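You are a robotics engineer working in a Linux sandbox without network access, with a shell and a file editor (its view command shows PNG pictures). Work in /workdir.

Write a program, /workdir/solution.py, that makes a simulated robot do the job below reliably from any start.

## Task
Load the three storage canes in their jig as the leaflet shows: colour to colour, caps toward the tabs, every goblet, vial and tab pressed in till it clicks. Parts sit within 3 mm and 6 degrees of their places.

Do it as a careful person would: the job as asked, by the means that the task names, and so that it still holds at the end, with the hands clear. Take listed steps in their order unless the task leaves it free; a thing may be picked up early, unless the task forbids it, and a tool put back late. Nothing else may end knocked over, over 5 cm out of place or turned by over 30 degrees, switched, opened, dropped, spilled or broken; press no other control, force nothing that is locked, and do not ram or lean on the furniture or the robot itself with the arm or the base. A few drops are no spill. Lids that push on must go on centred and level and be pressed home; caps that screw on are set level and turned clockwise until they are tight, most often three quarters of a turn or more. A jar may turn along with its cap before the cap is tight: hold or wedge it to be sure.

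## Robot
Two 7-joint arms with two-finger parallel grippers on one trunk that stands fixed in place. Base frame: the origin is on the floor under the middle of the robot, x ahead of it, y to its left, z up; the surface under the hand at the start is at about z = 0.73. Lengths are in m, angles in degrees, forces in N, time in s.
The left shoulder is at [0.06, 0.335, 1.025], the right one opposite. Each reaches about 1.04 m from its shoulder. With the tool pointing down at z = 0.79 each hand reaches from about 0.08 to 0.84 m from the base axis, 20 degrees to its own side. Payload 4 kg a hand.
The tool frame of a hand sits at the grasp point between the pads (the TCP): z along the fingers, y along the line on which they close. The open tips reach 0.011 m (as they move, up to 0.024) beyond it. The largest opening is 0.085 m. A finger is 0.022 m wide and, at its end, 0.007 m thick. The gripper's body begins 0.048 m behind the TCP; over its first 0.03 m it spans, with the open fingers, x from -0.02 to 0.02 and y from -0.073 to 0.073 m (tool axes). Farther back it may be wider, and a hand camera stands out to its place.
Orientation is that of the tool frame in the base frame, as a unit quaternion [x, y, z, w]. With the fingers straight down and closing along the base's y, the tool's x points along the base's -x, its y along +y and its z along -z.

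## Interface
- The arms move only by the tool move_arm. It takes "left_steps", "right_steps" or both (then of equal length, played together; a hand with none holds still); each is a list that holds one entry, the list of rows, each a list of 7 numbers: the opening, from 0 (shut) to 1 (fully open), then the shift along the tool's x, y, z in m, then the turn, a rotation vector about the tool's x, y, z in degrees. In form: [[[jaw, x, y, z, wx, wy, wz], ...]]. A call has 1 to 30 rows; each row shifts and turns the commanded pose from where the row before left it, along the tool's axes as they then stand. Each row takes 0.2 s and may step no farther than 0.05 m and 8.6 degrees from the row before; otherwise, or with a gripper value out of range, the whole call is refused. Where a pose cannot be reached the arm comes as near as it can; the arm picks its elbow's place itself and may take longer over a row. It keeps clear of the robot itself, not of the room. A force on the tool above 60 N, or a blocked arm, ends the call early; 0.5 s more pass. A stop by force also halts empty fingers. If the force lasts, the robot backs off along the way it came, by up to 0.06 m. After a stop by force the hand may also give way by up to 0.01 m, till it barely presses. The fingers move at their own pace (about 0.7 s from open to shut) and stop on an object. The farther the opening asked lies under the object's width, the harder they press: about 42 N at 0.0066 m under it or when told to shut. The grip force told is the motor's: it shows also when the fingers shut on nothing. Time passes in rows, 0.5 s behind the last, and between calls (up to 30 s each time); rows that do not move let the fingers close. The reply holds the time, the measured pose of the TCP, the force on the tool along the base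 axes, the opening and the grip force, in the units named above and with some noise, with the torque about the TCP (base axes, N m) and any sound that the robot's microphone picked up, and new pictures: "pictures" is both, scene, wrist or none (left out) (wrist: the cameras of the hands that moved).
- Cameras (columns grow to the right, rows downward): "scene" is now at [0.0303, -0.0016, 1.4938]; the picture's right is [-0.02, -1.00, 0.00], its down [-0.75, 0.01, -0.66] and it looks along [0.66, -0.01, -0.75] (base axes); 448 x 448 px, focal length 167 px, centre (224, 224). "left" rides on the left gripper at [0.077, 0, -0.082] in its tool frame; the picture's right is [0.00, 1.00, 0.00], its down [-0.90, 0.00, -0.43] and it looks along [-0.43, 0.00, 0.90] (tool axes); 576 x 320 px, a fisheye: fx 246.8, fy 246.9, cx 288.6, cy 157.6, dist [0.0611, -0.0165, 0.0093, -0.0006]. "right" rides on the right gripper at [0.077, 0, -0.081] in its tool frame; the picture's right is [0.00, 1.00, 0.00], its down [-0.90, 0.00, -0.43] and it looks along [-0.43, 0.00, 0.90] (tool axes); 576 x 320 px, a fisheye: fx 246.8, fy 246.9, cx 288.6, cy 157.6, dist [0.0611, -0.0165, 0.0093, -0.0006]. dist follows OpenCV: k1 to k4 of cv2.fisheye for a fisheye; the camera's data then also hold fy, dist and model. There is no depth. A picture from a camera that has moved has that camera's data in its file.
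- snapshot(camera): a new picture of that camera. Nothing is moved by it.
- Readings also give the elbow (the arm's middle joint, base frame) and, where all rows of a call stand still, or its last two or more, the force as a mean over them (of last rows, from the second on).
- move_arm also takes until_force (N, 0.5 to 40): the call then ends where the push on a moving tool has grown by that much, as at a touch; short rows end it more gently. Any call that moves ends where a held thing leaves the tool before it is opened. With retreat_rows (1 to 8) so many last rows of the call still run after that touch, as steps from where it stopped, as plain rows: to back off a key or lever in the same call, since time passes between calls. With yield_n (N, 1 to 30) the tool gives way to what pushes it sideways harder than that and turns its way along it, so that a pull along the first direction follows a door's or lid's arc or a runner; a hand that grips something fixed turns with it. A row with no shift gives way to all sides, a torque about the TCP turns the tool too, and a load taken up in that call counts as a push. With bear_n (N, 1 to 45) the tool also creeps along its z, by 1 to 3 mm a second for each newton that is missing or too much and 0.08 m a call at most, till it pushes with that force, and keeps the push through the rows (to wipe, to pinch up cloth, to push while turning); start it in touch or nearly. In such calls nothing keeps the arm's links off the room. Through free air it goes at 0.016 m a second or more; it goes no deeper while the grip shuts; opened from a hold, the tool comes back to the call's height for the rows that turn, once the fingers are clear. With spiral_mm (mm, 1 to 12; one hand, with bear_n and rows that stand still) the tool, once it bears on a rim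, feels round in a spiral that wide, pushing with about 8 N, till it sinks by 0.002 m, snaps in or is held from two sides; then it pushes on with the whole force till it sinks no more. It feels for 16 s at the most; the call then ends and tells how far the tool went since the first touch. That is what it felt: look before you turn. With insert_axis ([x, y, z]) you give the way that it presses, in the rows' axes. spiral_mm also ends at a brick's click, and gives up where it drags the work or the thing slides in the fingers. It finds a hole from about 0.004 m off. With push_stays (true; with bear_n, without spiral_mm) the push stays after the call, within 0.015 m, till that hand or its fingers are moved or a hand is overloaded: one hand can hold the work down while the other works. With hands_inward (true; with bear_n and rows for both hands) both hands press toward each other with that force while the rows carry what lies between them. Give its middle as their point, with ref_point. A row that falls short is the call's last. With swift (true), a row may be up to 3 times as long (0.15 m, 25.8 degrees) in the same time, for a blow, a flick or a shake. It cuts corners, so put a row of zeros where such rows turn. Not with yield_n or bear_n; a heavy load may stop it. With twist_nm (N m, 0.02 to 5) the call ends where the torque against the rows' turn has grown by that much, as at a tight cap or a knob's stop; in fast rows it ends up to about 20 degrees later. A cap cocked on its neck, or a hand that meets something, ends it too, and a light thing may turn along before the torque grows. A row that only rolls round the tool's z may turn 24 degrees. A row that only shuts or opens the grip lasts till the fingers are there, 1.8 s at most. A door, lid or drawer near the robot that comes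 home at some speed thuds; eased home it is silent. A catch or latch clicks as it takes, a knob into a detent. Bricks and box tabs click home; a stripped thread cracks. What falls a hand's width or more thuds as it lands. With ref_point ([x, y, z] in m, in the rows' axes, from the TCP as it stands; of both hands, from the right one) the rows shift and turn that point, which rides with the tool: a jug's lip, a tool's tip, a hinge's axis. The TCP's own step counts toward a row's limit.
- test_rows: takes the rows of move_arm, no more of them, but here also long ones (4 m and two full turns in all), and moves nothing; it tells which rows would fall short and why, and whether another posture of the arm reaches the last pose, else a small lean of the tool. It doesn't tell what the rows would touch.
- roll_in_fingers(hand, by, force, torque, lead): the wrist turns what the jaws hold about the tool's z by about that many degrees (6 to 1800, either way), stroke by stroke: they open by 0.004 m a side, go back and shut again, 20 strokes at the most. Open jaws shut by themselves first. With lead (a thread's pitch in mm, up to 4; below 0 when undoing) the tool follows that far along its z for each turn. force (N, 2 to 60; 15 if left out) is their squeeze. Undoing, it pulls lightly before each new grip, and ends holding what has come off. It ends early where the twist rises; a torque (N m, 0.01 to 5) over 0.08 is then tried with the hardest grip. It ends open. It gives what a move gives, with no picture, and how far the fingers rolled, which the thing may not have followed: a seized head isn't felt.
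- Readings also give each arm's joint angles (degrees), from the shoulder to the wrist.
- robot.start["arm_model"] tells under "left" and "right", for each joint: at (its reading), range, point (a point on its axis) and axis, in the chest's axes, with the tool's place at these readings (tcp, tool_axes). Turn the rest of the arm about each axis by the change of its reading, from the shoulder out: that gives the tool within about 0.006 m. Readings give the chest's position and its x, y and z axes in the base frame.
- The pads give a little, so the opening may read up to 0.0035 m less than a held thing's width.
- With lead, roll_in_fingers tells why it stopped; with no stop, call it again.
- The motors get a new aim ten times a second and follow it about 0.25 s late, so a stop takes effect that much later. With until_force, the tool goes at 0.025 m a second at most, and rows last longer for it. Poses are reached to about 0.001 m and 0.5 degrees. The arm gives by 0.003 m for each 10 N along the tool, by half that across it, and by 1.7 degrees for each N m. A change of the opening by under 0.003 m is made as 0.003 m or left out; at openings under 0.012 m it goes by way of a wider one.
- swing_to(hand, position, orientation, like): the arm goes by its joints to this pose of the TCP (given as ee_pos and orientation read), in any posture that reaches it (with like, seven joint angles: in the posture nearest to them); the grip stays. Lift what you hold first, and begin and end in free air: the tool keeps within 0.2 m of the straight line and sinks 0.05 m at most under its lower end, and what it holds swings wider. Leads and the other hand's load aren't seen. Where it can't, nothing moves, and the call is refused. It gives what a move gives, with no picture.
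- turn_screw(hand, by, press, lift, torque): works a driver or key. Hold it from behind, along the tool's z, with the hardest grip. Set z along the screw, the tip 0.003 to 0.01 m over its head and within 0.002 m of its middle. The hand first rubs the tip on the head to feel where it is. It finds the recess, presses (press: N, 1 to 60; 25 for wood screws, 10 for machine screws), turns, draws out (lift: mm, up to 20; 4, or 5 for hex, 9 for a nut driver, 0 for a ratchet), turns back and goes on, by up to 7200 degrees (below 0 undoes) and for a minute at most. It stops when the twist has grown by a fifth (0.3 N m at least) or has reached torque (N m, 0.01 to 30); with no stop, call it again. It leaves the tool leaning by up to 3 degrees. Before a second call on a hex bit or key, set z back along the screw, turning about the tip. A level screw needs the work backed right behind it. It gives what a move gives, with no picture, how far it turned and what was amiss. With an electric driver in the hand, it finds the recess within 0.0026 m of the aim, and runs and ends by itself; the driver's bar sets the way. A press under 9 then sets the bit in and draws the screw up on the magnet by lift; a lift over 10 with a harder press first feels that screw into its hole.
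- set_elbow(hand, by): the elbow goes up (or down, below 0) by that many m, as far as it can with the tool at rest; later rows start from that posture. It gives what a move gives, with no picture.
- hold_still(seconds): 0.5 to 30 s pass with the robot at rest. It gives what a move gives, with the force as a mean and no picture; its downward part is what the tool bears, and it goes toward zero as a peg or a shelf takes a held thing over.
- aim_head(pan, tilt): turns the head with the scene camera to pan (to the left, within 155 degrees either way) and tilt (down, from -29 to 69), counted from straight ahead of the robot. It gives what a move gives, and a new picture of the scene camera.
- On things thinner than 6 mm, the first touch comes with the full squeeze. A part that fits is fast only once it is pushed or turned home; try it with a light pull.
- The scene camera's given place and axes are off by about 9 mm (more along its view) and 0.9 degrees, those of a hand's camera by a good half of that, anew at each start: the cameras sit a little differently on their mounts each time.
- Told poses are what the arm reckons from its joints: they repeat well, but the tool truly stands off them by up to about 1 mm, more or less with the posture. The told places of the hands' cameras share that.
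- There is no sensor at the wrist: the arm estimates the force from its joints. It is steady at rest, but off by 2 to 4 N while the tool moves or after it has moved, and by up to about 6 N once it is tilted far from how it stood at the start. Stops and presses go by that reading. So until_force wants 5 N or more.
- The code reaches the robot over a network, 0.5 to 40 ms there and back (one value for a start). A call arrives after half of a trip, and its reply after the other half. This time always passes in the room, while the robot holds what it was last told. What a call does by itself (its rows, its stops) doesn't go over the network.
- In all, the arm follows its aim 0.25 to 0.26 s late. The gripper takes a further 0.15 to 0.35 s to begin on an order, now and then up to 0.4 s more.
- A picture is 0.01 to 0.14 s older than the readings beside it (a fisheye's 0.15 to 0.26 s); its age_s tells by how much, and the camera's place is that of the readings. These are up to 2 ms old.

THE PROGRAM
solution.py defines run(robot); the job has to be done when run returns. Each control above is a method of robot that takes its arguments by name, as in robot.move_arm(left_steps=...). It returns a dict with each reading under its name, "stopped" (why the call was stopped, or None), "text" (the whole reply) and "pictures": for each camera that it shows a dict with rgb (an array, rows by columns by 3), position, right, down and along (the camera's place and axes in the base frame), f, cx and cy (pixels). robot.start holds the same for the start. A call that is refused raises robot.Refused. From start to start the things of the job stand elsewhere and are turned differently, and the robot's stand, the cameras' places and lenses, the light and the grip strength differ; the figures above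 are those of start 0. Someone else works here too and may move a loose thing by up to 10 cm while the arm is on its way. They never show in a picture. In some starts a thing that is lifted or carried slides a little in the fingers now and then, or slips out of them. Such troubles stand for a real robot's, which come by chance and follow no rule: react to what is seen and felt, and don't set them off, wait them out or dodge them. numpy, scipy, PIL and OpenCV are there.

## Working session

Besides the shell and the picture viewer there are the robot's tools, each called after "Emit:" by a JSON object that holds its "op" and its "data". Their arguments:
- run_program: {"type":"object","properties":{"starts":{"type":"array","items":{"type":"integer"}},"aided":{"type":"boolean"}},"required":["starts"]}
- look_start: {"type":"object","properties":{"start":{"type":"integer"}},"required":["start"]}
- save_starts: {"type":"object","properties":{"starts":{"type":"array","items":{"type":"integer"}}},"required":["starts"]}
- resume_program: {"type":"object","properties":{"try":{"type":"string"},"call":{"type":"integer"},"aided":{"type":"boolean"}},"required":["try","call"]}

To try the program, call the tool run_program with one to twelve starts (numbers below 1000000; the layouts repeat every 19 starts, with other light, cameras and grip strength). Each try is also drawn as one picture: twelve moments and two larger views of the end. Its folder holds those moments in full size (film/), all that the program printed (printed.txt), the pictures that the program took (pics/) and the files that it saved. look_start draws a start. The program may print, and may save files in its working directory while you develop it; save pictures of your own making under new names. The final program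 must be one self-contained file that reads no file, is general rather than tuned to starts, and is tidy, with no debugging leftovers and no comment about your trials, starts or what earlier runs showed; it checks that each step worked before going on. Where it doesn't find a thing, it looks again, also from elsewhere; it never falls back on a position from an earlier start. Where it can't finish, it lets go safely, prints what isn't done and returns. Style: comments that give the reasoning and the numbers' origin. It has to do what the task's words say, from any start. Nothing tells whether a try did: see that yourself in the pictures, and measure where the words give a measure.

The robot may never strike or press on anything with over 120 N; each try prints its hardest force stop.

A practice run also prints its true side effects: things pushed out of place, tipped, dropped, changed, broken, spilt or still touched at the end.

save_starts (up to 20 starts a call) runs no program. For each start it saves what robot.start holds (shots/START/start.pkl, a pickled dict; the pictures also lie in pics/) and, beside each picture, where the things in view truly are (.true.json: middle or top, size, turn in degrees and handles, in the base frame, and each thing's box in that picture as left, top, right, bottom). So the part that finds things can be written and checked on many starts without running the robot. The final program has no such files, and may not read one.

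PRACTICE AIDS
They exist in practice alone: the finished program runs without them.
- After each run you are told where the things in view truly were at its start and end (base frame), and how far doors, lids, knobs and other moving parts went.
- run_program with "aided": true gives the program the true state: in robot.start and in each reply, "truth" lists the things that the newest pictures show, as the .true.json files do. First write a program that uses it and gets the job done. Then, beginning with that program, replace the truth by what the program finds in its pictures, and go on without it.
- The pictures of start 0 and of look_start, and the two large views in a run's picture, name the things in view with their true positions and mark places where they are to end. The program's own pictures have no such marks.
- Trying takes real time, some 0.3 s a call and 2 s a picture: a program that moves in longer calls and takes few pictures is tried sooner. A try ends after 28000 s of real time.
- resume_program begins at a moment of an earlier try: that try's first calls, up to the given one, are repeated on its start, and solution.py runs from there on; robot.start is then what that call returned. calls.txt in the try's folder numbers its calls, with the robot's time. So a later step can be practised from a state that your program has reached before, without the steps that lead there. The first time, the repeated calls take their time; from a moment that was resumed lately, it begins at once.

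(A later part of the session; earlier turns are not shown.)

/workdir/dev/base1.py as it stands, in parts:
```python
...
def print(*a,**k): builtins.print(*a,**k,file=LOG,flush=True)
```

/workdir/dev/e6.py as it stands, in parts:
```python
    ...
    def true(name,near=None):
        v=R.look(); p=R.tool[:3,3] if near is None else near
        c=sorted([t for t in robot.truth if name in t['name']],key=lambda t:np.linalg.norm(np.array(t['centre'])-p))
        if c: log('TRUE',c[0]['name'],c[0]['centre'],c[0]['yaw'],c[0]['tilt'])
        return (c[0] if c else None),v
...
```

Emit:
{"op": "run_program", "data": {"starts": [2,3,4,5,6,7,8,9,10]}}

```text
start 2: the program ran to its end; ended at 102 s after 71 calls; force stops 0; side effects: none; picture: runs/010_start2/film.png
truly, at the start (base frame, m): red storage cane middle [0.76, -0.05, 0.748], turned -90.0 degrees; blue storage cane middle [0.68, -0.05, 0.748], turned -90.0 degrees; green storage cane middle [0.72, -0.05, 0.748], turned -90.0 degrees; red straw goblet middle [0.646, -0.32, 0.736], turned 90.0 degrees; red practice vial middle [0.445, 0.229, 0.736], turned -143.0 degrees; red practice vial middle [0.706, 0.145, 0.736], turned 90.0 degrees; red practice vial middle [0.853, 0.255, 0.736], turned 20.0 degrees; red cane tab middle [0.723, -0.255, 0.736], turned -61.0 degrees; blue straw goblet middle [0.622, -0.196, 0.744], turned -90.0 degrees; blue practice vial middle [0.648, 0.246, 0.744], turned -58.0 degrees; blue practice vial middle [0.58, -0.058, 0.744], turned 65.0 degrees; blue practice vial middle [0.361, 0.247, 0.736], turned 178.0 degrees; blue cane tab middle [0.391, -0.219, 0.736], turned -148.0 degrees; green straw goblet middle [0.517, -0.46, 0.736], turned -151.0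 degrees; green practice vial middle [0.431, 0.035, 0.736], turned 90.0 degrees; green practice vial middle [0.76, 0.227, 0.736], turned -70.0 degrees
truly, at the end (base frame, m): red storage cane middle [0.76, -0.05, 0.748], turned -90.0 degrees; blue storage cane middle [0.68, -0.05, 0.748], turned -90.0 degrees; green storage cane middle [0.72, -0.05, 0.748], turned -90.0 degrees; red straw goblet middle [0.646, -0.32, 0.736], turned 90.0 degrees; red practice vial middle [0.445, 0.229, 0.736], turned -143.0 degrees; red practice vial middle [0.706, 0.145, 0.736], turned 90.0 degrees; red practice vial middle [0.853, 0.255, 0.736], turned 20.0 degrees; red cane tab middle [0.723, -0.255, 0.736], turned -61.0 degrees; blue straw goblet middle [0.622, -0.196, 0.744], turned -90.0 degrees; blue practice vial middle [0.648, 0.246, 0.744], turned -58.0 degrees; blue practice vial middle [0.58, -0.058, 0.744], turned 65.0 degrees; blue practice vial middle [0.361, 0.247, 0.736], turned 178.0 degrees; blue cane tab middle [0.391, -0.219, 0.736], turned -148.0 degrees; green straw goblet middle [0.517, -0.46, 0.736], turned -151.0 degrees; green practice vial middle [0.431, 0.035, 0.736], turned 90.0 degrees; green practice vial middle [0.76, 0.227, 0.736], turned -70.0 degrees

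start 3: the program ran to its end; ended at 104 s after 71 calls; force stops 0; side effects: none; picture: runs/010_start3/film.png
truly, at the start (base frame, m): red storage cane middle [0.76, -0.05, 0.748], turned -90.0 degrees; blue storage cane middle [0.68, -0.05, 0.748], turned -90.0 degrees; green storage cane middle [0.72, -0.05, 0.748], turned -90.0 degrees; red straw goblet middle [0.642, -0.412, 0.736], turned 90.0 degrees; red practice vial middle [0.735, 0.249, 0.736], turned -45.0 degrees; red practice vial middle [0.352, 0.095, 0.736], turned 119.0 degrees; red practice vial middle [0.46, 0.028, 0.74], turned 19.0 degrees; red cane tab middle [0.691, -0.245, 0.736], turned 107.0 degrees; blue straw goblet middle [0.406, -0.311, 0.736], turned 40.0 degrees; blue practice vial middle [0.871, 0.233, 0.736], turned 134.0 degrees; blue practice vial middle [0.767, 0.193, 0.736], turned -90.0 degrees; blue practice vial middle [0.564, 0.25, 0.748], turned -4.0 degrees; blue cane tab middle [0.46, -0.405, 0.736], turned -98.0 degrees; green straw goblet middle [0.339, -0.125, 0.736], turned 137.0 degrees; green practice vial middle [0.644, 0.102, 0.736], turned -90.0 degrees; green practice vial middle [0.427, 0.187, 0.736], turned 126.0 degrees
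truly, at the end (base frame, m): red storage cane middle [0.76, -0.05, 0.748], turned -90.0 degrees; blue storage cane middle [0.68, -0.05, 0.748], turned -90.0 degrees; green storage cane middle [0.72, -0.05, 0.748], turned -90.0 degrees; red straw goblet middle [0.642, -0.412, 0.736], turned 90.0 degrees; red practice vial middle [0.735, 0.249, 0.736], turned -45.0 degrees; red practice vial middle [0.352, 0.095, 0.736], turned 119.0 degrees; red practice vial middle [0.46, 0.028, 0.74], turned 19.0 degrees; red cane tab middle [0.691, -0.245, 0.736], turned 107.0 degrees; blue straw goblet middle [0.406, -0.311, 0.736], turned 40.0 degrees; blue practice vial middle [0.871, 0.233, 0.736], turned 134.0 degrees; blue practice vial middle [0.767, 0.193, 0.736], turned -90.0 degrees; blue practice vial middle [0.564, 0.25, 0.748], turned -4.0 degrees; blue cane tab middle [0.46, -0.405, 0.736], turned -98.0 degrees; green straw goblet middle [0.339, -0.125, 0.736], turned 137.0 degrees; green practice vial middle [0.644, 0.102, 0.736], turned -90.0 degrees; green practice vial middle [0.427, 0.187, 0.736], turned 126.0 degrees

start 4: the program ran to its end; ended at 104 s after 71 calls; force stops 0; side effects: none; picture: runs/010_start4/film.png
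truly, at the start (base frame, m): red storage cane middle [0.76, -0.15, 0.748], turned -90.0 degrees; blue storage cane middle [0.68, -0.15, 0.748], turned -90.0 degrees; green storage cane middle [0.644, -0.132, 0.74], turned -90.0 degrees; red straw goblet middle [0.758, -0.41, 0.736], turned 23.0 degrees; red practice vial middle [0.391, 0.005, 0.736], turned -169.0 degrees; red practice vial middle [0.475, -0.24, 0.743], turned -5.0 degrees; red practice vial middle [0.671, 0.06, 0.74], turned -49.0 degrees; red cane tab middle [0.458, -0.194, 0.736], turned -106.0 degrees; blue straw goblet middle [0.303, -0.348, 0.736], turned -90.0 degrees; blue practice vial middle [0.528, -0.129, 0.744], turned -91.0 degrees; blue practice vial middle [0.771, 0.148, 0.736], turned -83.0 degrees; blue practice vial middle [0.426, 0.052, 0.736], turned 6.0 degrees; blue cane tab middle [0.682, -0.35, 0.736], turned -85.0 degrees; green straw goblet middle [0.306, -0.189, 0.736], turned -50.0 degrees; green practice vial middle [0.73, 0.075, 0.736], turned -114.0 degrees; green practice vial middle [0.54, -0.022, 0.744], turned -84.0 degrees
truly, at the end (base frame, m): red storage cane middle [0.76, -0.15, 0.748], turned -90.0 degrees; blue storage cane middle [0.68, -0.15, 0.748], turned -90.0 degrees; green storage cane middle [0.644, -0.132, 0.74], turned -90.0 degrees; red straw goblet middle [0.758, -0.41, 0.736], turned 23.0 degrees; red practice vial middle [0.391, 0.005, 0.736], turned -169.0 degrees; red practice vial middle [0.475, -0.24, 0.743], turned -5.0 degrees; red practice vial middle [0.671, 0.06, 0.74], turned -49.0 degrees; red cane tab middle [0.458, -0.194, 0.736], turned -106.0 degrees; blue straw goblet middle [0.303, -0.348, 0.736], turned -90.0 degrees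; blue practice vial middle [0.528, -0.129, 0.744], turned -91.0 degrees; blue practice vial middle [0.771, 0.148, 0.736], turned -83.0 degrees; blue practice vial middle [0.426, 0.052, 0.736], turned 6.0 degrees; green straw goblet middle [0.306, -0.189, 0.736], turned -50.0 degrees; green practice vial middle [0.73, 0.075, 0.736], turned -114.0 degrees; green practice vial middle [0.54, -0.022, 0.744], turned -84.0 degrees; green practice vial middle [0.561, 0.22, 0.736], turned 91.0 degrees

start 5: the program ran to its end; ended at 108 s after 71 calls; force stops 0; side effects: none; picture: runs/010_start5/film.png
truly, at the start (base frame, m): red storage cane middle [0.812, -0.333, 0.743], turned -92.0 degrees; blue storage cane middle [0.73, -0.15, 0.748], turned -90.0 degrees; green storage cane middle [0.77, -0.15, 0.748], turned -90.0 degrees; red straw goblet middle [0.579, -0.437, 0.738], turned 122.0 degrees; red practice vial middle [0.467, 0.17, 0.736], turned 113.0 degrees; red practice vial middle [0.797, 0.17, 0.736], turned -52.0 degrees; red practice vial middle [0.698, 0.209, 0.738], turned 95.0 degrees; red cane tab middle [0.483, -0.507, 0.736], turned 135.0 degrees; blue straw goblet middle [0.503, -0.206, 0.741], turned -139.0 degrees; blue practice vial middle [0.442, -0.068, 0.736], turned -129.0 degrees; blue practice vial middle [0.805, 0.256, 0.736], turned 123.0 degrees; blue practice vial middle [0.501, -0.131, 0.736], turned -46.0 degrees; blue cane tab middle [0.694, -0.534, 0.736], turned 54.0 degrees; green straw goblet middle [0.712, -0.126, 0.736], turned 86.0 degrees; green practice vial middle [0.706, 0.082, 0.74], turned -99.0 degrees; green practice vial middle [0.535, 0.02, 0.744], turned -72.0 degrees
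truly, at the end (base frame, m): red storage cane middle [0.812, -0.333, 0.743], turned -92.0 degrees; blue storage cane middle [0.73, -0.15, 0.748], turned -90.0 degrees; green storage cane middle [0.77, -0.15, 0.748], turned -90.0 degrees; red straw goblet middle [0.579, -0.437, 0.738], turned 122.0 degrees; red practice vial middle [0.467, 0.17, 0.736], turned 113.0 degrees; red practice vial middle [0.797, 0.17, 0.736], turned -52.0 degrees; red practice vial middle [0.698, 0.209, 0.738], turned 95.0 degrees; red cane tab middle [0.483, -0.507, 0.736], turned 135.0 degrees; blue straw goblet middle [0.503, -0.206, 0.741], turned -139.0 degrees; blue practice vial middle [0.442, -0.068, 0.736], turned -129.0 degrees; blue practice vial middle [0.805, 0.256, 0.736], turned 123.0 degrees; blue practice vial middle [0.501, -0.131, 0.736], turned -46.0 degrees; green straw goblet middle [0.712, -0.126, 0.736], turned 86.0 degrees; green practice vial middle [0.706, 0.082, 0.74], turned -99.0 degrees; green practice vial middle [0.535, 0.02, 0.744], turned -72.0 degrees; green practice vial middle [0.459, 0.017, 0.736], turned 123.0 degrees

start 6: the program ran to its end; ended at 102 s after 71 calls; force stops 0; side effects: none; picture: runs/010_start6/film.png
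truly, at the start (base frame, m): red storage cane middle [0.81, -0.05, 0.748], turned -90.0 degrees; blue storage cane middle [0.73, -0.05, 0.748], turned -90.0 degrees; green storage cane middle [0.77, -0.05, 0.748], turned -90.0 degrees; red straw goblet middle [0.589, -0.419, 0.736], turned -149.0 degrees; red practice vial middle [0.519, -0.045, 0.742], turned -4.0 degrees; red practice vial middle [0.469, 0.167, 0.736], turned -24.0 degrees; red practice vial middle [0.806, 0.194, 0.736], turned -112.0 degrees; red cane tab middle [0.762, -0.231, 0.736], turned 54.0 degrees; blue straw goblet middle [0.411, -0.33, 0.736], turned 30.0 degrees; blue practice vial middle [0.742, 0.369, 0.736], turned 11.0 degrees; blue practice vial middle [0.513, 0.075, 0.741], turned 23.0 degrees; blue practice vial middle [0.704, 0.266, 0.74], turned 75.0 degrees; blue cane tab middle [0.703, -0.252, 0.736], turned 134.0 degrees; green straw goblet middle [0.531, -0.252, 0.741], turned -118.0 degrees; green practice vial middle [0.81, 0.306, 0.736], turned -146.0 degrees; green practice vial middle [0.465, -0.147, 0.736], turned 177.0 degrees
truly, at the end (base frame, m): red storage cane middle [0.81, -0.05, 0.748], turned -90.0 degrees; blue storage cane middle [0.73, -0.05, 0.748], turned -90.0 degrees; green storage cane middle [0.77, -0.05, 0.748], turned -90.0 degrees; red straw goblet middle [0.589, -0.419, 0.736], turned -149.0 degrees; red practice vial middle [0.519, -0.045, 0.742], turned -4.0 degrees; red practice vial middle [0.469, 0.167, 0.736], turned -24.0 degrees; red practice vial middle [0.806, 0.194, 0.736], turned -112.0 degrees; red cane tab middle [0.762, -0.231, 0.736], turned 54.0 degrees; blue straw goblet middle [0.411, -0.33, 0.736], turned 30.0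 degrees; blue practice vial middle [0.742, 0.369, 0.736], turned 11.0 degrees; blue practice vial middle [0.513, 0.075, 0.741], turned 23.0 degrees; blue practice vial middle [0.704, 0.266, 0.74], turned 75.0 degrees; green straw goblet middle [0.531, -0.252, 0.741], turned -118.0 degrees; green practice vial middle [0.81, 0.306, 0.736], turned -146.0 degrees; green practice vial middle [0.465, -0.147, 0.736], turned 177.0 degrees; green practice vial middle [0.457, 0.289, 0.736], turned -21.0 degrees

start 7: the program ran to its end; ended at 102 s after 71 calls; force stops 0; side effects: none; picture: runs/010_start7/film.png
truly, at the start (base frame, m): red storage cane middle [0.76, -0.1, 0.748], turned -90.0 degrees; blue storage cane middle [0.68, -0.1, 0.748], turned -90.0 degrees; green storage cane middle [0.72, -0.1, 0.748], turned -90.0 degrees; red straw goblet middle [0.394, -0.321, 0.736], turned 100.0 degrees; red practice vial middle [0.616, 0.201, 0.747], turned -167.0 degrees; red practice vial middle [0.638, 0.084, 0.738], turned 141.0 degrees; red practice vial middle [0.61, 0.268, 0.736], turned -144.0 degrees; red cane tab middle [0.649, -0.391, 0.736], turned -148.0 degrees; blue straw goblet middle [0.46, -0.074, 0.742], turned -147.0 degrees; blue practice vial middle [0.42, 0.015, 0.736], turned -72.0 degrees; blue practice vial middle [0.749, 0.095, 0.736], turned 4.0 degrees; blue practice vial middle [0.653, -0.167, 0.736], turned -77.0 degrees; blue cane tab middle [0.708, -0.402, 0.736], turned -59.0 degrees; green straw goblet middle [0.412, -0.169, 0.736], turned -112.0 degrees; green practice vial middle [0.4, 0.212, 0.736], turned -170.0 degrees; green practice vial middle [0.531, -0.068, 0.744], turned 86.0 degrees
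truly, at the end (base frame, m): red storage cane middle [0.76, -0.1, 0.748], turned -90.0 degrees; blue storage cane middle [0.68, -0.1, 0.748], turned -90.0 degrees; green storage cane middle [0.72, -0.1, 0.748], turned -90.0 degrees; red straw goblet middle [0.394, -0.321, 0.736], turned 100.0 degrees; red practice vial middle [0.616, 0.201, 0.747], turned -167.0 degrees; red practice vial middle [0.638, 0.084, 0.738], turned 141.0 degrees; red practice vial middle [0.61, 0.268, 0.736], turned -144.0 degrees; red cane tab middle [0.649, -0.391, 0.736], turned -148.0 degrees; blue straw goblet middle [0.46, -0.074, 0.742], turned -147.0 degrees; blue practice vial middle [0.42, 0.015, 0.736], turned -72.0 degrees; blue practice vial middle [0.749, 0.095, 0.736], turned 4.0 degrees; blue practice vial middle [0.653, -0.167, 0.736], turned -77.0 degrees; green straw goblet middle [0.412, -0.169, 0.736], turned -112.0 degrees; green practice vial middle [0.4, 0.212, 0.736], turned -170.0 degrees; green practice vial middle [0.531, -0.068, 0.744], turned 86.0 degrees; green practice vial middle [0.675, 0.141, 0.74], turned 133.0 degrees

start 8: the program ran to its end; ended at 101 s after 71 calls; force stops 0; side effects: none; picture: runs/010_start8/film.png
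truly, at the start (base frame, m): red storage cane middle [0.81, -0.05, 0.748], turned -90.0 degrees; blue storage cane middle [0.73, -0.05, 0.748], turned -90.0 degrees; green storage cane middle [0.77, -0.05, 0.748], turned -90.0 degrees; red straw goblet middle [0.452, 0.009, 0.736], turned -114.0 degrees; red practice vial middle [0.673, 0.134, 0.736], turned -25.0 degrees; red practice vial middle [0.413, 0.17, 0.736], turned -75.0 degrees; red practice vial middle [0.51, 0.107, 0.736], turned 62.0 degrees; red cane tab middle [0.751, -0.299, 0.736], turned 66.0 degrees; blue straw goblet middle [0.639, -0.43, 0.736], turned 108.0 degrees; blue practice vial middle [0.746, 0.236, 0.74], turned 179.0 degrees; blue practice vial middle [0.387, 0.237, 0.736], turned -32.0 degrees; blue practice vial middle [0.872, 0.194, 0.736], turned -10.0 degrees; blue cane tab middle [0.699, -0.351, 0.736], turned 145.0 degrees; green straw goblet middle [0.43, -0.266, 0.736], turned -123.0 degrees; green practice vial middle [0.791, 0.293, 0.736], turned 161.0 degrees; green practice vial middle [0.7, 0.018, 0.741], turned -40.0 degrees
truly, at the end (base frame, m): red storage cane middle [0.81, -0.05, 0.748], turned -90.0 degrees; blue storage cane middle [0.73, -0.05, 0.748], turned -90.0 degrees; green storage cane middle [0.77, -0.05, 0.748], turned -90.0 degrees; red straw goblet middle [0.452, 0.009, 0.736], turned -114.0 degrees; red practice vial middle [0.673, 0.134, 0.736], turned -25.0 degrees; red practice vial middle [0.413, 0.17, 0.736], turned -75.0 degrees; red practice vial middle [0.51, 0.107, 0.736], turned 62.0 degrees; blue straw goblet middle [0.639, -0.43, 0.736], turned 108.0 degrees; blue practice vial middle [0.746, 0.236, 0.74], turned 179.0 degrees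; blue practice vial middle [0.387, 0.237, 0.736], turned -32.0 degrees; blue practice vial middle [0.872, 0.194, 0.736], turned -10.0 degrees; blue cane tab middle [0.699, -0.351, 0.736], turned 145.0 degrees; green straw goblet middle [0.43, -0.266, 0.736], turned -123.0 degrees; green practice vial middle [0.791, 0.293, 0.736], turned 161.0 degrees; green practice vial middle [0.7, 0.018, 0.741], turned -40.0 degrees; green practice vial middle [0.741, 0.193, 0.74], turned -139.0 degrees

start 9: the program ran to its end; ended at 101 s after 71 calls; force stops 0; side effects: none; picture: runs/010_start9/film.png
truly, at the start (base frame, m): red storage cane middle [0.804, -0.063, 0.748], turned -88.0 degrees; blue storage cane middle [0.724, -0.066, 0.748], turned -88.0 degrees; green storage cane middle [0.764, -0.065, 0.748], turned -88.0 degrees; red straw goblet middle [0.778, -0.293, 0.736], turned -177.0 degrees; red practice vial middle [0.45, 0.204, 0.736], turned 78.0 degrees; red practice vial middle [0.755, 0.171, 0.739], turned -172.0 degrees; red practice vial middle [0.544, 0.141, 0.736], turned -15.0 degrees; red cane tab middle [0.494, -0.09, 0.736], turned -132.0 degrees; blue straw goblet middle [0.704, -0.4, 0.736], turned 106.0 degrees; blue practice vial middle [0.853, 0.299, 0.736], turned -127.0 degrees; blue practice vial middle [0.798, 0.347, 0.736], turned 5.0 degrees; blue practice vial middle [0.388, 0.21, 0.736], turned 63.0 degrees; blue cane tab middle [0.411, -0.253, 0.736], turned 117.0 degrees; green straw goblet middle [0.779, -0.378, 0.736], turned 110.0 degrees; green practice vial middle [0.366, -0.002, 0.736], turned -41.0 degrees; green practice vial middle [0.536, 0.032, 0.744], turned 114.0 degrees
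truly, at the end (base frame, m): red storage cane middle [0.804, -0.063, 0.748], turned -88.0 degrees; blue storage cane middle [0.724, -0.066, 0.748], turned -88.0 degrees; green storage cane middle [0.764, -0.065, 0.748], turned -88.0 degrees; red straw goblet middle [0.778, -0.293, 0.736], turned -177.0 degrees; red practice vial middle [0.45, 0.204, 0.736], turned 78.0 degrees; red practice vial middle [0.755, 0.171, 0.739], turned -172.0 degrees; red practice vial middle [0.544, 0.141, 0.736], turned -15.0 degrees; red cane tab middle [0.494, -0.09, 0.736], turned -132.0 degrees; blue straw goblet middle [0.704, -0.4, 0.736], turned 106.0 degrees; blue practice vial middle [0.853, 0.299, 0.736], turned -127.0 degrees; blue practice vial middle [0.798, 0.347, 0.736], turned 5.0 degrees; blue practice vial middle [0.388, 0.21, 0.736], turned 63.0 degrees; blue cane tab middle [0.411, -0.253, 0.736], turned 117.0 degrees; green practice vial middle [0.366, -0.002, 0.736], turned -41.0 degrees; green practice vial middle [0.536, 0.032, 0.744], turned 114.0 degrees; green practice vial middle [0.614, 0.196, 0.74], turned -105.0 degrees

start 10: the program ran to its end; ended at 101 s after 71 calls; force stops 0; side effects: none; picture: runs/010_start10/film.png
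truly, at the start (base frame, m): red storage cane middle [0.746, -0.043, 0.748], turned -91.0 degrees; blue storage cane middle [0.651, -0.059, 0.748], turned -98.0 degrees; green storage cane middle [0.706, -0.042, 0.748], turned -91.0 degrees; red straw goblet middle [0.324, -0.241, 0.736], turned -68.0 degrees; red practice vial middle [0.715, 0.227, 0.738], turned -163.0 degrees; red practice vial middle [0.531, -0.177, 0.744], turned 88.0 degrees; red practice vial middle [0.5, 0.225, 0.74], turned -27.0 degrees; red cane tab middle [0.451, -0.207, 0.736], turned 150.0 degrees; blue straw goblet middle [0.613, -0.42, 0.736], turned -3.0 degrees; blue practice vial middle [0.391, -0.028, 0.736], turned -62.0 degrees; blue practice vial middle [0.393, 0.208, 0.736], turned -86.0 degrees; blue practice vial middle [0.359, -0.079, 0.736], turned -12.0 degrees; blue cane tab middle [0.705, -0.4, 0.736], turned 159.0 degrees; green straw goblet middle [0.786, -0.348, 0.736], turned -168.0 degrees; green practice vial middle [0.546, 0.329, 0.736], turned 31.0 degrees; green practice vial middle [0.774, 0.315, 0.736], turned 9.0 degrees
truly, at the end (base frame, m): red storage cane middle [0.746, -0.043, 0.748], turned -91.0 degrees; blue storage cane middle [0.651, -0.059, 0.748], turned -98.0 degrees; green storage cane middle [0.706, -0.042, 0.748], turned -91.0 degrees; red straw goblet middle [0.324, -0.241, 0.736], turned -68.0 degrees; red practice vial middle [0.715, 0.227, 0.738], turned -163.0 degrees; red practice vial middle [0.531, -0.177, 0.744], turned 88.0 degrees; red practice vial middle [0.5, 0.225, 0.74], turned -27.0 degrees; red cane tab middle [0.451, -0.207, 0.736], turned 150.0 degrees; blue straw goblet middle [0.613, -0.42, 0.736], turned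 -3.0 degrees; blue practice vial middle [0.391, -0.028, 0.736], turned -62.0 degrees; blue practice vial middle [0.393, 0.208, 0.736], turned -86.0 degrees; blue practice vial middle [0.359, -0.079, 0.736], turned -12.0 degrees; green practice vial middle [0.546, 0.329, 0.736], turned 31.0 degrees; green practice vial middle [0.774, 0.315, 0.736], turned 9.0 degrees; green practice vial middle [0.799, 0.2, 0.736], turned -153.0 degrees; red coarse drive middle [0.48, 0.472, 0.745], turned -90.0 degrees
```

Emit:
{"op": "run_program", "data": {"starts": [11,12,13,14,15,16,17,18]}}

```text
start 11: the program ran to its end; ended at 103 s after 71 calls; force stops 0; side effects: none; picture: runs/011_start11/film.png
truly, at the start (base frame, m): red storage cane middle [0.744, -0.083, 0.748], turned -91.0 degrees; blue storage cane middle [0.664, -0.082, 0.748], turned -91.0 degrees; green storage cane middle [0.704, -0.082, 0.748], turned -91.0 degrees; red straw goblet middle [0.458, -0.158, 0.741], turned 53.0 degrees; red practice vial middle [0.333, 0.119, 0.736], turned -34.0 degrees; red practice vial middle [0.349, 0.05, 0.736], turned 126.0 degrees; red practice vial middle [0.539, 0.113, 0.74], turned 173.0 degrees; red cane tab middle [0.733, -0.259, 0.736], turned -171.0 degrees; blue straw goblet middle [0.392, -0.046, 0.736], turned -16.0 degrees; blue practice vial middle [0.763, 0.165, 0.736], turned 156.0 degrees; blue practice vial middle [0.824, 0.177, 0.736], turned -95.0 degrees; blue practice vial middle [0.711, 0.115, 0.738], turned 163.0 degrees; blue cane tab middle [0.584, -0.465, 0.736], turned 105.0 degrees; green straw goblet middle [0.36, -0.381, 0.736], turned 109.0 degrees; green practice vial middle [0.455, 0.064, 0.736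], turned 24.0 degrees; green practice vial middle [0.555, 0.167, 0.74], turned 5.0 degrees
truly, at the end (base frame, m): red storage cane middle [0.744, -0.083, 0.748], turned -91.0 degrees; blue storage cane middle [0.664, -0.082, 0.748], turned -91.0 degrees; green storage cane middle [0.704, -0.082, 0.748], turned -91.0 degrees; red straw goblet middle [0.458, -0.158, 0.741], turned 53.0 degrees; red practice vial middle [0.333, 0.119, 0.736], turned -34.0 degrees; red practice vial middle [0.349, 0.05, 0.736], turned 126.0 degrees; red practice vial middle [0.539, 0.113, 0.74], turned 173.0 degrees; red cane tab middle [0.733, -0.259, 0.736], turned -171.0 degrees; blue straw goblet middle [0.392, -0.046, 0.736], turned -16.0 degrees; blue practice vial middle [0.763, 0.165, 0.736], turned 156.0 degrees; blue practice vial middle [0.824, 0.177, 0.736], turned -95.0 degrees; blue practice vial middle [0.711, 0.115, 0.738], turned 163.0 degrees; blue cane tab middle [0.584, -0.465, 0.736], turned 105.0 degrees; green straw goblet middle [0.36, -0.381, 0.736], turned 109.0 degrees; green practice vial middle [0.455, 0.064, 0.736], turned 24.0 degrees; green practice vial middle [0.555, 0.167, 0.74], turned 5.0 degrees

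start 12: the program ran to its end; ended at 101 s after 71 calls; force stops 0; side effects: none; picture: runs/011_start12/film.png
truly, at the start (base frame, m): red storage cane middle [0.646, -0.209, 0.736], turned -89.0 degrees; blue storage cane middle [0.68, -0.05, 0.748], turned -90.0 degrees; green storage cane middle [0.73, -0.105, 0.748], turned 82.0 degrees; red straw goblet middle [0.493, -0.013, 0.744], turned 90.0 degrees; red practice vial middle [0.667, 0.239, 0.736], turned -178.0 degrees; red practice vial middle [0.54, 0.135, 0.74], turned 25.0 degrees; red practice vial middle [0.435, 0.045, 0.736], turned -56.0 degrees; red cane tab middle [0.759, -0.444, 0.736], turned 166.0 degrees; blue straw goblet middle [0.293, -0.222, 0.736], turned 47.0 degrees; blue practice vial middle [0.72, 0.148, 0.736], turned 64.0 degrees; blue practice vial middle [0.377, -0.046, 0.736], turned 36.0 degrees; blue practice vial middle [0.767, 0.263, 0.736], turned 2.0 degrees; blue cane tab middle [0.636, -0.421, 0.736], turned 70.0 degrees; green straw goblet middle [0.407, -0.151, 0.736], turned -129.0 degrees; green practice vial middle [0.535, -0.041, 0.744], turned 95.0 degrees; green practice vial middle [0.588, 0.056, 0.744], turned 95.0 degrees
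truly, at the end (base frame, m): red storage cane middle [0.646, -0.209, 0.736], turned -89.0 degrees; blue storage cane middle [0.68, -0.05, 0.748], turned -90.0 degrees; green storage cane middle [0.73, -0.105, 0.748], turned 82.0 degrees; red straw goblet middle [0.493, -0.013, 0.744], turned 90.0 degrees; red practice vial middle [0.667, 0.239, 0.736], turned -178.0 degrees; red practice vial middle [0.54, 0.135, 0.74], turned 25.0 degrees; red practice vial middle [0.435, 0.045, 0.736], turned -56.0 degrees; blue straw goblet middle [0.293, -0.222, 0.736], turned 47.0 degrees; blue practice vial middle [0.72, 0.148, 0.736], turned 64.0 degrees; blue practice vial middle [0.377, -0.046, 0.736], turned 36.0 degrees; blue practice vial middle [0.767, 0.263, 0.736], turned 2.0 degrees; blue cane tab middle [0.636, -0.421, 0.736], turned 70.0 degrees; green straw goblet middle [0.407, -0.151, 0.736], turned -129.0 degrees; green practice vial middle [0.535, -0.041, 0.744], turned 95.0 degrees; green practice vial middle [0.588, 0.056, 0.744], turned 95.0 degrees; green practice vial middle [0.778, 0.201, 0.736], turned -37.0 degrees

start 13: the program ran to its end; ended at 100 s after 71 calls; force stops 0; side effects: none; picture: runs/011_start13/film.png
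truly, at the start (base frame, m): red storage cane middle [0.799, -0.103, 0.748], turned -92.0 degrees; blue storage cane middle [0.719, -0.099, 0.748], turned -92.0 degrees; green storage cane middle [0.759, -0.101, 0.748], turned -92.0 degrees; red straw goblet middle [0.745, -0.308, 0.736], turned 54.0 degrees; red practice vial middle [0.682, 0.081, 0.743], turned 73.0 degrees; red practice vial middle [0.444, 0.023, 0.736], turned 42.0 degrees; red practice vial middle [0.608, 0.092, 0.736], turned 178.0 degrees; red cane tab middle [0.514, -0.235, 0.736], turned 114.0 degrees; blue straw goblet middle [0.444, -0.082, 0.736], turned -29.0 degrees; blue practice vial middle [0.434, 0.088, 0.736], turned -141.0 degrees; blue practice vial middle [0.781, 0.086, 0.736], turned -13.0 degrees; blue practice vial middle [0.799, 0.237, 0.736], turned -90.0 degrees; blue cane tab middle [0.456, -0.214, 0.736], turned 22.0 degrees; green straw goblet middle [0.546, -0.442, 0.738], turned -55.0 degrees; green practice vial middle [0.791, 0.167, 0.736], turned 66.0 degrees; green practice vial middle [0.538, 0.033, 0.744], turned 79.0 degrees
truly, at the end (base frame, m): red storage cane middle [0.799, -0.103, 0.748], turned -92.0 degrees; blue storage cane middle [0.719, -0.099, 0.748], turned -92.0 degrees; green storage cane middle [0.759, -0.101, 0.748], turned -92.0 degrees; red straw goblet middle [0.745, -0.308, 0.736], turned 54.0 degrees; red practice vial middle [0.682, 0.081, 0.743], turned 73.0 degrees; red practice vial middle [0.444, 0.023, 0.736], turned 42.0 degrees; red practice vial middle [0.608, 0.092, 0.736], turned 178.0 degrees; red cane tab middle [0.514, -0.235, 0.736], turned 114.0 degrees; blue straw goblet middle [0.444, -0.082, 0.736], turned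 -29.0 degrees; blue practice vial middle [0.434, 0.088, 0.736], turned -141.0 degrees; blue practice vial middle [0.781, 0.086, 0.736], turned -13.0 degrees; blue practice vial middle [0.799, 0.237, 0.736], turned -90.0 degrees; blue cane tab middle [0.456, -0.214, 0.736], turned 22.0 degrees; green straw goblet middle [0.546, -0.442, 0.738], turned -55.0 degrees; green practice vial middle [0.791, 0.167, 0.736], turned 66.0 degrees; green practice vial middle [0.538, 0.033, 0.744], turned 79.0 degrees

start 14: the program ran to its end; ended at 99 s after 71 calls; force stops 0; side effects: none; picture: runs/011_start14/film.png
truly, at the start (base frame, m): red storage cane middle [0.81, -0.05, 0.748], turned -90.0 degrees; blue storage cane middle [0.73, -0.05, 0.748], turned -90.0 degrees; green storage cane middle [0.469, 0.008, 0.741], turned 122.0 degrees; red straw goblet middle [0.46, -0.205, 0.736], turned 119.0 degrees; red practice vial middle [0.675, 0.226, 0.74], turned 13.0 degrees; red practice vial middle [0.89, 0.221, 0.736], turned -88.0 degrees; red practice vial middle [0.758, 0.191, 0.736], turned 84.0 degrees; red cane tab middle [0.642, -0.414, 0.736], turned -53.0 degrees; blue straw goblet middle [0.497, -0.395, 0.736], turned -68.0 degrees; blue practice vial middle [0.456, 0.181, 0.736], turned 27.0 degrees; blue practice vial middle [0.809, 0.221, 0.736], turned 85.0 degrees; blue practice vial middle [0.593, 0.052, 0.744], turned 89.0 degrees; blue cane tab middle [0.692, -0.233, 0.736], turned 109.0 degrees; green straw goblet middle [0.734, -0.413, 0.736], turned 131.0 degrees; green practice vial middle [0.629, -0.036, 0.744], turned 85.0 degrees; green practice vial middle [0.435, 0.253, 0.736], turned 47.0 degrees
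truly, at the end (base frame, m): red storage cane middle [0.81, -0.05, 0.748], turned -90.0 degrees; blue storage cane middle [0.73, -0.05, 0.748], turned -90.0 degrees; green storage cane middle [0.469, 0.008, 0.741], turned 122.0 degrees; red straw goblet middle [0.46, -0.205, 0.736], turned 119.0 degrees; red practice vial middle [0.675, 0.226, 0.74], turned 13.0 degrees; red practice vial middle [0.89, 0.221, 0.736], turned -88.0 degrees; red practice vial middle [0.758, 0.191, 0.736], turned 84.0 degrees; red cane tab middle [0.642, -0.414, 0.736], turned -53.0 degrees; blue straw goblet middle [0.497, -0.395, 0.736], turned -68.0 degrees; blue practice vial middle [0.456, 0.181, 0.736], turned 27.0 degrees; blue practice vial middle [0.809, 0.221, 0.736], turned 85.0 degrees; blue practice vial middle [0.593, 0.052, 0.744], turned 89.0 degrees; blue cane tab middle [0.692, -0.233, 0.736], turned 109.0 degrees; green practice vial middle [0.629, -0.036, 0.744], turned 85.0 degrees; green practice vial middle [0.435, 0.253, 0.736], turned 47.0 degrees; green practice vial middle [0.481, 0.284, 0.736], turned 93.0 degrees

start 15: the program ran to its end; ended at 104 s after 71 calls; force stops 0; side effects: none; picture: runs/011_start15/film.png
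truly, at the start (base frame, m): red storage cane middle [0.635, -0.091, 0.744], turned -89.0 degrees; blue storage cane middle [0.78, -0.1, 0.748], turned -90.0 degrees; green storage cane middle [0.82, -0.1, 0.748], turned -90.0 degrees; red straw goblet middle [0.781, -0.373, 0.736], turned 152.0 degrees; red practice vial middle [0.776, 0.309, 0.736], turned 100.0 degrees; red practice vial middle [0.877, 0.172, 0.736], turned -44.0 degrees; red practice vial middle [0.682, 0.171, 0.74], turned -33.0 degrees; red cane tab middle [0.621, -0.464, 0.736], turned -104.0 degrees; blue straw goblet middle [0.54, -0.264, 0.741], turned -5.0 degrees; blue practice vial middle [0.484, 0.166, 0.736], turned -117.0 degrees; blue practice vial middle [0.648, 0.272, 0.736], turned 8.0 degrees; blue practice vial middle [0.68, 0.015, 0.744], turned -119.0 degrees; blue cane tab middle [0.527, -0.213, 0.736], turned 69.0 degrees; green straw goblet middle [0.494, -0.139, 0.736], turned 131.0 degrees; green practice vial middle [0.432, 0.213, 0.736], turned -56.0 degrees; green practice vial middle [0.734, 0.005, 0.744], turned -32.0 degrees
truly, at the end (base frame, m): red storage cane middle [0.635, -0.091, 0.744], turned -89.0 degrees; blue storage cane middle [0.78, -0.1, 0.748], turned -90.0 degrees; green storage cane middle [0.82, -0.1, 0.748], turned -90.0 degrees; red practice vial middle [0.776, 0.309, 0.736], turned 100.0 degrees; red practice vial middle [0.877, 0.172, 0.736], turned -44.0 degrees; red practice vial middle [0.682, 0.171, 0.74], turned -33.0 degrees; red cane tab middle [0.621, -0.464, 0.736], turned -104.0 degrees; blue straw goblet middle [0.54, -0.264, 0.741], turned -5.0 degrees; blue practice vial middle [0.484, 0.166, 0.736], turned -117.0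 degrees; blue practice vial middle [0.648, 0.272, 0.736], turned 8.0 degrees; blue practice vial middle [0.68, 0.015, 0.744], turned -119.0 degrees; blue cane tab middle [0.527, -0.213, 0.736], turned 69.0 degrees; green straw goblet middle [0.494, -0.139, 0.736], turned 131.0 degrees; green practice vial middle [0.432, 0.213, 0.736], turned -56.0 degrees; green practice vial middle [0.734, 0.005, 0.744], turned -32.0 degrees; green practice vial middle [0.581, 0.094, 0.736], turned -175.0 degrees

start 16: the program ran to its end; ended at 101 s after 71 calls; force stops 0; side effects: none; picture: runs/011_start16/film.png
truly, at the start (base frame, m): red storage cane middle [0.76, -0.05, 0.748], turned -90.0 degrees; blue storage cane middle [0.68, -0.05, 0.748], turned -90.0 degrees; green storage cane middle [0.72, -0.05, 0.748], turned -90.0 degrees; red straw goblet middle [0.829, -0.314, 0.736], turned -150.0 degrees; red practice vial middle [0.533, 0.034, 0.744], turned -78.0 degrees; red practice vial middle [0.453, -0.115, 0.736], turned 127.0 degrees; red practice vial middle [0.362, 0.08, 0.736], turned -76.0 degrees; red cane tab middle [0.661, -0.263, 0.736], turned 30.0 degrees; blue straw goblet middle [0.437, -0.195, 0.74], turned 24.0 degrees; blue practice vial middle [0.422, 0.064, 0.736], turned 18.0 degrees; blue practice vial middle [0.423, 0.273, 0.736], turned 129.0 degrees; blue practice vial middle [0.822, 0.229, 0.736], turned 60.0 degrees; blue cane tab middle [0.759, -0.305, 0.736], turned 175.0 degrees; green straw goblet middle [0.38, -0.105, 0.736], turned -4.0 degrees; green practice vial middle [0.379, 0.001, 0.736], turned 55.0 degrees; green practice vial middle [0.81, 0.314, 0.736], turned 123.0 degrees
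truly, at the end (base frame, m): red storage cane middle [0.76, -0.05, 0.748], turned -90.0 degrees; blue storage cane middle [0.68, -0.05, 0.748], turned -90.0 degrees; green storage cane middle [0.72, -0.05, 0.748], turned -90.0 degrees; red straw goblet middle [0.829, -0.314, 0.736], turned -150.0 degrees; red practice vial middle [0.533, 0.034, 0.744], turned -78.0 degrees; red practice vial middle [0.453, -0.115, 0.736], turned 127.0 degrees; red practice vial middle [0.362, 0.08, 0.736], turned -76.0 degrees; blue straw goblet middle [0.437, -0.195, 0.74], turned 24.0 degrees; blue practice vial middle [0.422, 0.064, 0.736], turned 18.0 degrees; blue practice vial middle [0.423, 0.273, 0.736], turned 129.0 degrees; blue practice vial middle [0.822, 0.229, 0.736], turned 60.0 degrees; blue cane tab middle [0.759, -0.305, 0.736], turned 175.0 degrees; green straw goblet middle [0.38, -0.105, 0.736], turned -4.0 degrees; green practice vial middle [0.379, 0.001, 0.736], turned 55.0 degrees; green practice vial middle [0.81, 0.314, 0.736], turned 123.0 degrees; green practice vial middle [0.579, 0.333, 0.736], turned 163.0 degrees

start 17: the program ran to its end; ended at 104 s after 71 calls; force stops 0; side effects: none; picture: runs/011_start17/film.png
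truly, at the start (base frame, m): red storage cane middle [0.753, 0.057, 0.745], turned 89.0 degrees; blue storage cane middle [0.665, -0.09, 0.748], turned -91.0 degrees; green storage cane middle [0.705, -0.091, 0.748], turned -91.0 degrees; red straw goblet middle [0.833, -0.411, 0.736], turned 99.0 degrees; red practice vial middle [0.34, 0.071, 0.736], turned -51.0 degrees; red practice vial middle [0.622, 0.169, 0.74], turned 145.0 degrees; red practice vial middle [0.428, 0.138, 0.736], turned -93.0 degrees; red cane tab middle [0.745, -0.314, 0.736], turned 55.0 degrees; blue straw goblet middle [0.344, -0.217, 0.736], turned 27.0 degrees; blue practice vial middle [0.617, 0.272, 0.736], turned -5.0 degrees; blue practice vial middle [0.404, -0.127, 0.736], turned 90.0 degrees; blue practice vial middle [0.649, 0.096, 0.739], turned 104.0 degrees; blue cane tab middle [0.676, -0.348, 0.736], turned 103.0 degrees; green straw goblet middle [0.557, -0.521, 0.736], turned 49.0 degrees; green practice vial middle [0.837, 0.26, 0.736], turned -30.0 degrees; green practice vial middle [0.445, -0.136, 0.736], turned -81.0 degrees
truly, at the end (base frame, m): red storage cane middle [0.753, 0.057, 0.745], turned 89.0 degrees; blue storage cane middle [0.665, -0.09, 0.748], turned -91.0 degrees; green storage cane middle [0.705, -0.091, 0.748], turned -91.0 degrees; red practice vial middle [0.34, 0.071, 0.736], turned -51.0 degrees; red practice vial middle [0.622, 0.169, 0.74], turned 145.0 degrees; red practice vial middle [0.428, 0.138, 0.736], turned -93.0 degrees; red cane tab middle [0.745, -0.314, 0.736], turned 55.0 degrees; blue straw goblet middle [0.344, -0.217, 0.736], turned 27.0 degrees; blue practice vial middle [0.617, 0.272, 0.736], turned -5.0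 degrees; blue practice vial middle [0.404, -0.127, 0.736], turned 90.0 degrees; blue practice vial middle [0.649, 0.096, 0.739], turned 104.0 degrees; green straw goblet middle [0.557, -0.521, 0.736], turned 49.0 degrees; green practice vial middle [0.837, 0.26, 0.736], turned -30.0 degrees; green practice vial middle [0.445, -0.136, 0.736], turned -81.0 degrees; green practice vial middle [0.68, 0.077, 0.736], turned 135.0 degrees; green cane tab middle [0.67, -0.27, 0.736], turned 121.0 degrees

start 18: the program ran to its end; ended at 104 s after 71 calls; force stops 0; side effects: none; picture: runs/011_start18/film.png
truly, at the start (base frame, m): red storage cane middle [0.81, -0.05, 0.748], turned -90.0 degrees; blue storage cane middle [0.699, -0.091, 0.738], turned 92.0 degrees; green storage cane middle [0.77, -0.05, 0.748], turned -90.0 degrees; red straw goblet middle [0.416, -0.119, 0.736], turned -16.0 degrees; red practice vial middle [0.51, 0.05, 0.736], turned 79.0 degrees; red practice vial middle [0.702, 0.133, 0.736], turned -24.0 degrees; red practice vial middle [0.772, 0.216, 0.736], turned 70.0 degrees; red cane tab middle [0.78, -0.366, 0.736], turned 173.0 degrees; blue straw goblet middle [0.449, -0.284, 0.736], turned -62.0 degrees; blue practice vial middle [0.628, 0.136, 0.736], turned -155.0 degrees; blue practice vial middle [0.894, 0.205, 0.736], turned -68.0 degrees; blue practice vial middle [0.79, 0.37, 0.736], turned 70.0 degrees; blue cane tab middle [0.645, -0.232, 0.736], turned 16.0 degrees; green straw goblet middle [0.664, -0.389, 0.74], turned -111.0 degrees; green practice vial middle [0.786, 0.138, 0.736], turned 104.0 degrees; green practice vial middle [0.624, 0.32, 0.736], turned -1.0 degrees
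truly, at the end (base frame, m): red storage cane middle [0.81, -0.05, 0.748], turned -90.0 degrees; blue storage cane middle [0.699, -0.091, 0.738], turned 92.0 degrees; green storage cane middle [0.77, -0.05, 0.748], turned -90.0 degrees; red straw goblet middle [0.416, -0.119, 0.736], turned -16.0 degrees; red practice vial middle [0.51, 0.05, 0.736], turned 79.0 degrees; red practice vial middle [0.702, 0.133, 0.736], turned -24.0 degrees; red practice vial middle [0.772, 0.216, 0.736], turned 70.0 degrees; blue straw goblet middle [0.449, -0.284, 0.736], turned -62.0 degrees; blue practice vial middle [0.628, 0.136, 0.736], turned -155.0 degrees; blue practice vial middle [0.894, 0.205, 0.736], turned -68.0 degrees; blue practice vial middle [0.79, 0.37, 0.736], turned 70.0 degrees; blue cane tab middle [0.645, -0.232, 0.736], turned 16.0 degrees; green straw goblet middle [0.664, -0.389, 0.74], turned -111.0 degrees; green practice vial middle [0.786, 0.138, 0.736], turned 104.0 degrees; green practice vial middle [0.624, 0.32, 0.736], turned -1.0 degrees; green practice vial middle [0.632, 0.001, 0.744], turned 68.0 degrees
```

```bash
cd /workdir && for d in runs/009_* runs/010_* runs/011_*; do echo $d $(grep -E "^(left|right|cal|sur) " $d/log.txt | cut -c1-110 | tr '\n' '|'); done | cut -c1-330; ls runs/011_start18; cat runs/011_start18/calls.txt | head -3; python3 -c "
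import json; d=json.load(open('/workdir/shots/18/pics/000_scene.true.json')); print(d.keys()); print(d['things'][0]); print(d['things'][-1])"
```

```text
runs/009_start0 cal 4|left [607.4 -49.1 730. ] ypr [-89.9 -0. 0. ] 0.6552594670406732 [ 3.65 3.35 -3.59] rot [ 0.01 0.58 -0. |sur 6|cal 5|right [607.5 -50.1 730. ] ypr [-90. -0. 0.] 0.7034132841328413 [-2.52 -0.73 5.96] rot [ 0.12 0.03 -0.53]|sur 8|
runs/009_start1 cal 4|left [ 607.1 -150.2 730. ] ypr [-90. -0. 0.] 0.6752298539751217 [-0.98 1.3 -3.72] rot [-0.18 -0.44 0.15|sur 6|cal 5|right [ 606.9 -150. 730. ] ypr [-90. -0. 0.] 0.7363494539781591 [-3.87 -1.62 -7.25] rot [ 0.13 -0.04 0.2|sur 8|
runs/010_start10 cal 4|left [557.1 -50.3 730. ] ypr [-90. 0. -0.] 0.7955145118733509 [0.01 1.11 1.88] rot [-0.49 0.27 0.65]|sur 6|cal 5|right [557.2 -50.5 730. ] ypr [-90. -0. 0.] 0.8956043956043956 [-4.02 4.23 -1.41] rot [ 0.12 0.17 -0.34]|sur 8|
runs/010_start2 cal 4|left [556.7 -50.2 730. ] ypr [-90.1 -0. -0. ] 0.7364639466256094 [-1.33 -3.35 0.71] rot [ 0.16 -0.12 0.36|sur 6|cal 5|right [556.5 -50.3 730. ] ypr [-90. -0. -0.] 0.8179341657207718 [-0.8 0.35 0.44] rot [ 0.17 0.01 -0.6 ]|sur 8|
runs/010_start3 cal 4|left [557.5 -50.9 730. ] ypr [-90.1 0. -0. ] 0.887609649122807 [ 7.47 2.05 -7.31] rot [ 0.44 -0.11 0.11]|sur 6|cal 5|right [557.1 -49.6 730. ] ypr [-89.9 0. 0. ] 0.822866344605475 [1.61 3.77 2.65] rot [-0. -0.15 -0.22]|sur 8|
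runs/010_start4 cal 4|left [ 563.1 -144. 730. ] ypr [-84.8 0. 0. ] 0.4797331965110313 [-8.73 -2.6 4.82] rot [ 0.29 2.65 -4|sur 6|cal 5|right [ 548. -158.8 730. ] ypr [-90.1 -0. -0. ] 0.3223270440251572 [ 3.24 1.89 -7.21] rot [-0.16 -0.13 |sur 8|
runs/010_start5 cal 4|left [ 607.4 -150.3 730. ] ypr [-90. -0. -0.] 0.8804486362477696 [ 5.77 -2.48 -0.39] rot [ 0.42 -0.43 -0.15|sur 6|cal 5|right [ 607.1 -151.2 730. ] ypr [-90.1 -0. -0. ] 0.8475080018289894 [ 2.68 4.31 -2.36] rot [-0.17 -0.24 |sur 8|
runs/010_start6 cal 4|left [607. -50.1 730. ] ypr [-90. -0. -0.] 0.8994544037412315 [ 2.32 -0.93 12.68] rot [-0.41 -0.24 -0.02]|sur 6|cal 5|right [606.9 -50. 730. ] ypr [-90. 0. -0.] 0.7878174870757474 [-5.1 -0.19 -8.58] rot [ 0.24 -0.25 0.02]|sur 8|
runs/010_start7 cal 4|left [ 557.4 -100.5 730. ] ypr [-90. -0. -0.] 0.84033177812338 [ 4.1 -0.47 7.23] rot [ 0.02 -0.12 0.14]|sur 6|cal 5|right [ 557.1 -100.6 730. ] ypr [-90. 0. 0.] 0.8417508417508418 [ 0.31 -4.8 0.1 ] rot [-0.35 0.03 -0.1|sur 8|
runs/010_start8 cal 4|left [607. -49.9 730. ] ypr [-90. -0. -0.] 0.8478931140801644 [ 0. -1.23 6.68] rot [ 0.05 -0.23 -0.08]|sur 6|cal 5|right [606.4 -49.6 730. ] ypr [-90. 0. -0.] 0.8293285425555805 [ -6.65 0.99 -13.76] rot [-0.15 0.66 -0.0|sur 8|
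runs/010_start9 cal 4|left [606.7 -50.4 730. ] ypr [-90.1 -0. -0. ] 0.8557265849204279 [-0.54 -0.07 0.55] rot [-0.02 0.17 -0.51|sur 6|cal 5|right [606. -49.6 730. ] ypr [-90. -0. -0.] 0.7836743872273443 [-1.16 0.31 0.65] rot [0.29 0.06 0.16]|sur 8|
runs/011_start11 cal 4|left [556.8 -99.6 730. ] ypr [-90. 0. -0.] 0.8548258441903749 [-0.82 2.77 -1.31] rot [-0.25 0.71 0.04]|sur 6|cal 5|right [ 557.1 -100. 730. ] ypr [-90.1 -0. 0. ] 0.7859967434287044 [ 1.63 3.82 11.33] rot [0.39 0.46 0.1|sur 8|
runs/011_start12 cal 4|left [557.3 -50.4 730. ] ypr [-90. -0. -0.] 0.7854177477944992 [ 1.08 -2.99 9.82] rot [-0.08 -0.19 0.11]|sur 6|cal 5|right [557.6 -48.9 730. ] ypr [-89.9 0. 0. ] 0.8199953607051728 [0.06 7.24 8.18] rot [ 0.22 0.09 -0.29]|sur 8|
runs/011_start13 cal 4|left [ 606.8 -100.4 730. ] ypr [-90. 0. -0.] 0.8784487246225924 [-0.89 0.92 6.49] rot [-0.12 -0.01 -0.16|sur 6|cal 5|right [607.5 -99.9 730. ] ypr [-90.1 0. 0. ] 0.8200603668446714 [5.86 3.33 6.51] rot [ 0.17 -0.04 0.56]|sur 8|
runs/011_start14 cal 4|left [606.8 -50.6 730. ] ypr [-90.1 0. -0. ] 0.827835880933226 [ -2.97 -1.08 -10.97] rot [ 0.39 -0.01 0.|sur 6|cal 5|right [606.6 -49.5 730. ] ypr [-89.9 0. -0. ] 0.8208543867707855 [ 2.15 -0.17 3.74] rot [0.29 0.69 0.97]|sur 8|
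runs/011_start15 cal 4|left [ 659.1 -100.6 730. ] ypr [-89.8 -0. 0. ] 0.7087608524072613 [ 3.02 0.34 -0.32] rot [-0.76 -0.23 0|sur 6|cal 5|right [ 656.9 -101. 730. ] ypr [-90.1 -0. 0. ] 0.7378372146645147 [3.58 0.93 7.24] rot [0.15 0.12 0.13]|sur 8|
runs/011_start16 cal 4|left [557.7 -50.7 730. ] ypr [-90.1 -0. 0. ] 0.7989923097321665 [-4.1 -2.9 -7.96] rot [0.42 0.41 0.8 ]|sur 6|cal 5|right [556.9 -50.5 730. ] ypr [-90. 0. 0.] 0.7855350216746521 [-0.7 0.99 2.22] rot [-0.68 -0.01 0.08]|sur 8|
runs/011_start17 cal 4|left [ 557.1 -100.5 730. ] ypr [-90. 0. -0.] 0.7117801047120419 [-0.79 -1.65 -2.34] rot [-0.25 0.09 0.12|sur 6|cal 5|right [ 557.4 -100.6 730. ] ypr [-90. -0. -0.] 0.7921810699588477 [-2.02 2.39 0.34] rot [-0.03 -0.33 -0.3|sur 8|
runs/011_start18 cal 4|left [607.6 -50.4 730. ] ypr [-89.9 -0. 0. ] 0.8729666924864447 [4.03 1.09 2.16] rot [-0.5 0.18 -0.01]|sur 6|cal 5|right [606.9 -50.5 730. ] ypr [-90. 0. -0.] 0.8214119832791453 [ 3.94 -0.54 8.81] rot [-0.14 -0. 0.33]|sur 8|
calls.txt
film
film.png
log.txt
pics
printed.txt
shots.pkl
solution.py
1 9.8 s swing_to
2 14.5 s swing_to
3 15.2 s move_arm
dict_keys(['time_s', 'things'])
{'name': 'red storage cane', 'centre': [0.81, -0.05, 0.748], 'size': [0.29, 0.016, 0.013], 'yaw': -90.0, 'tilt': 0, 'foot_top_z': [0.742, 0.755], 'box': [196, 189, 253, 196]}
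{'name': 'green practice vial', 'centre': [0.624, 0.32, 0.736], 'size': [0.046, 0.012, 0.012], 'yaw': -1.0, 'tilt': 0, 'foot_top_z': [0.73, 0.742]}
```

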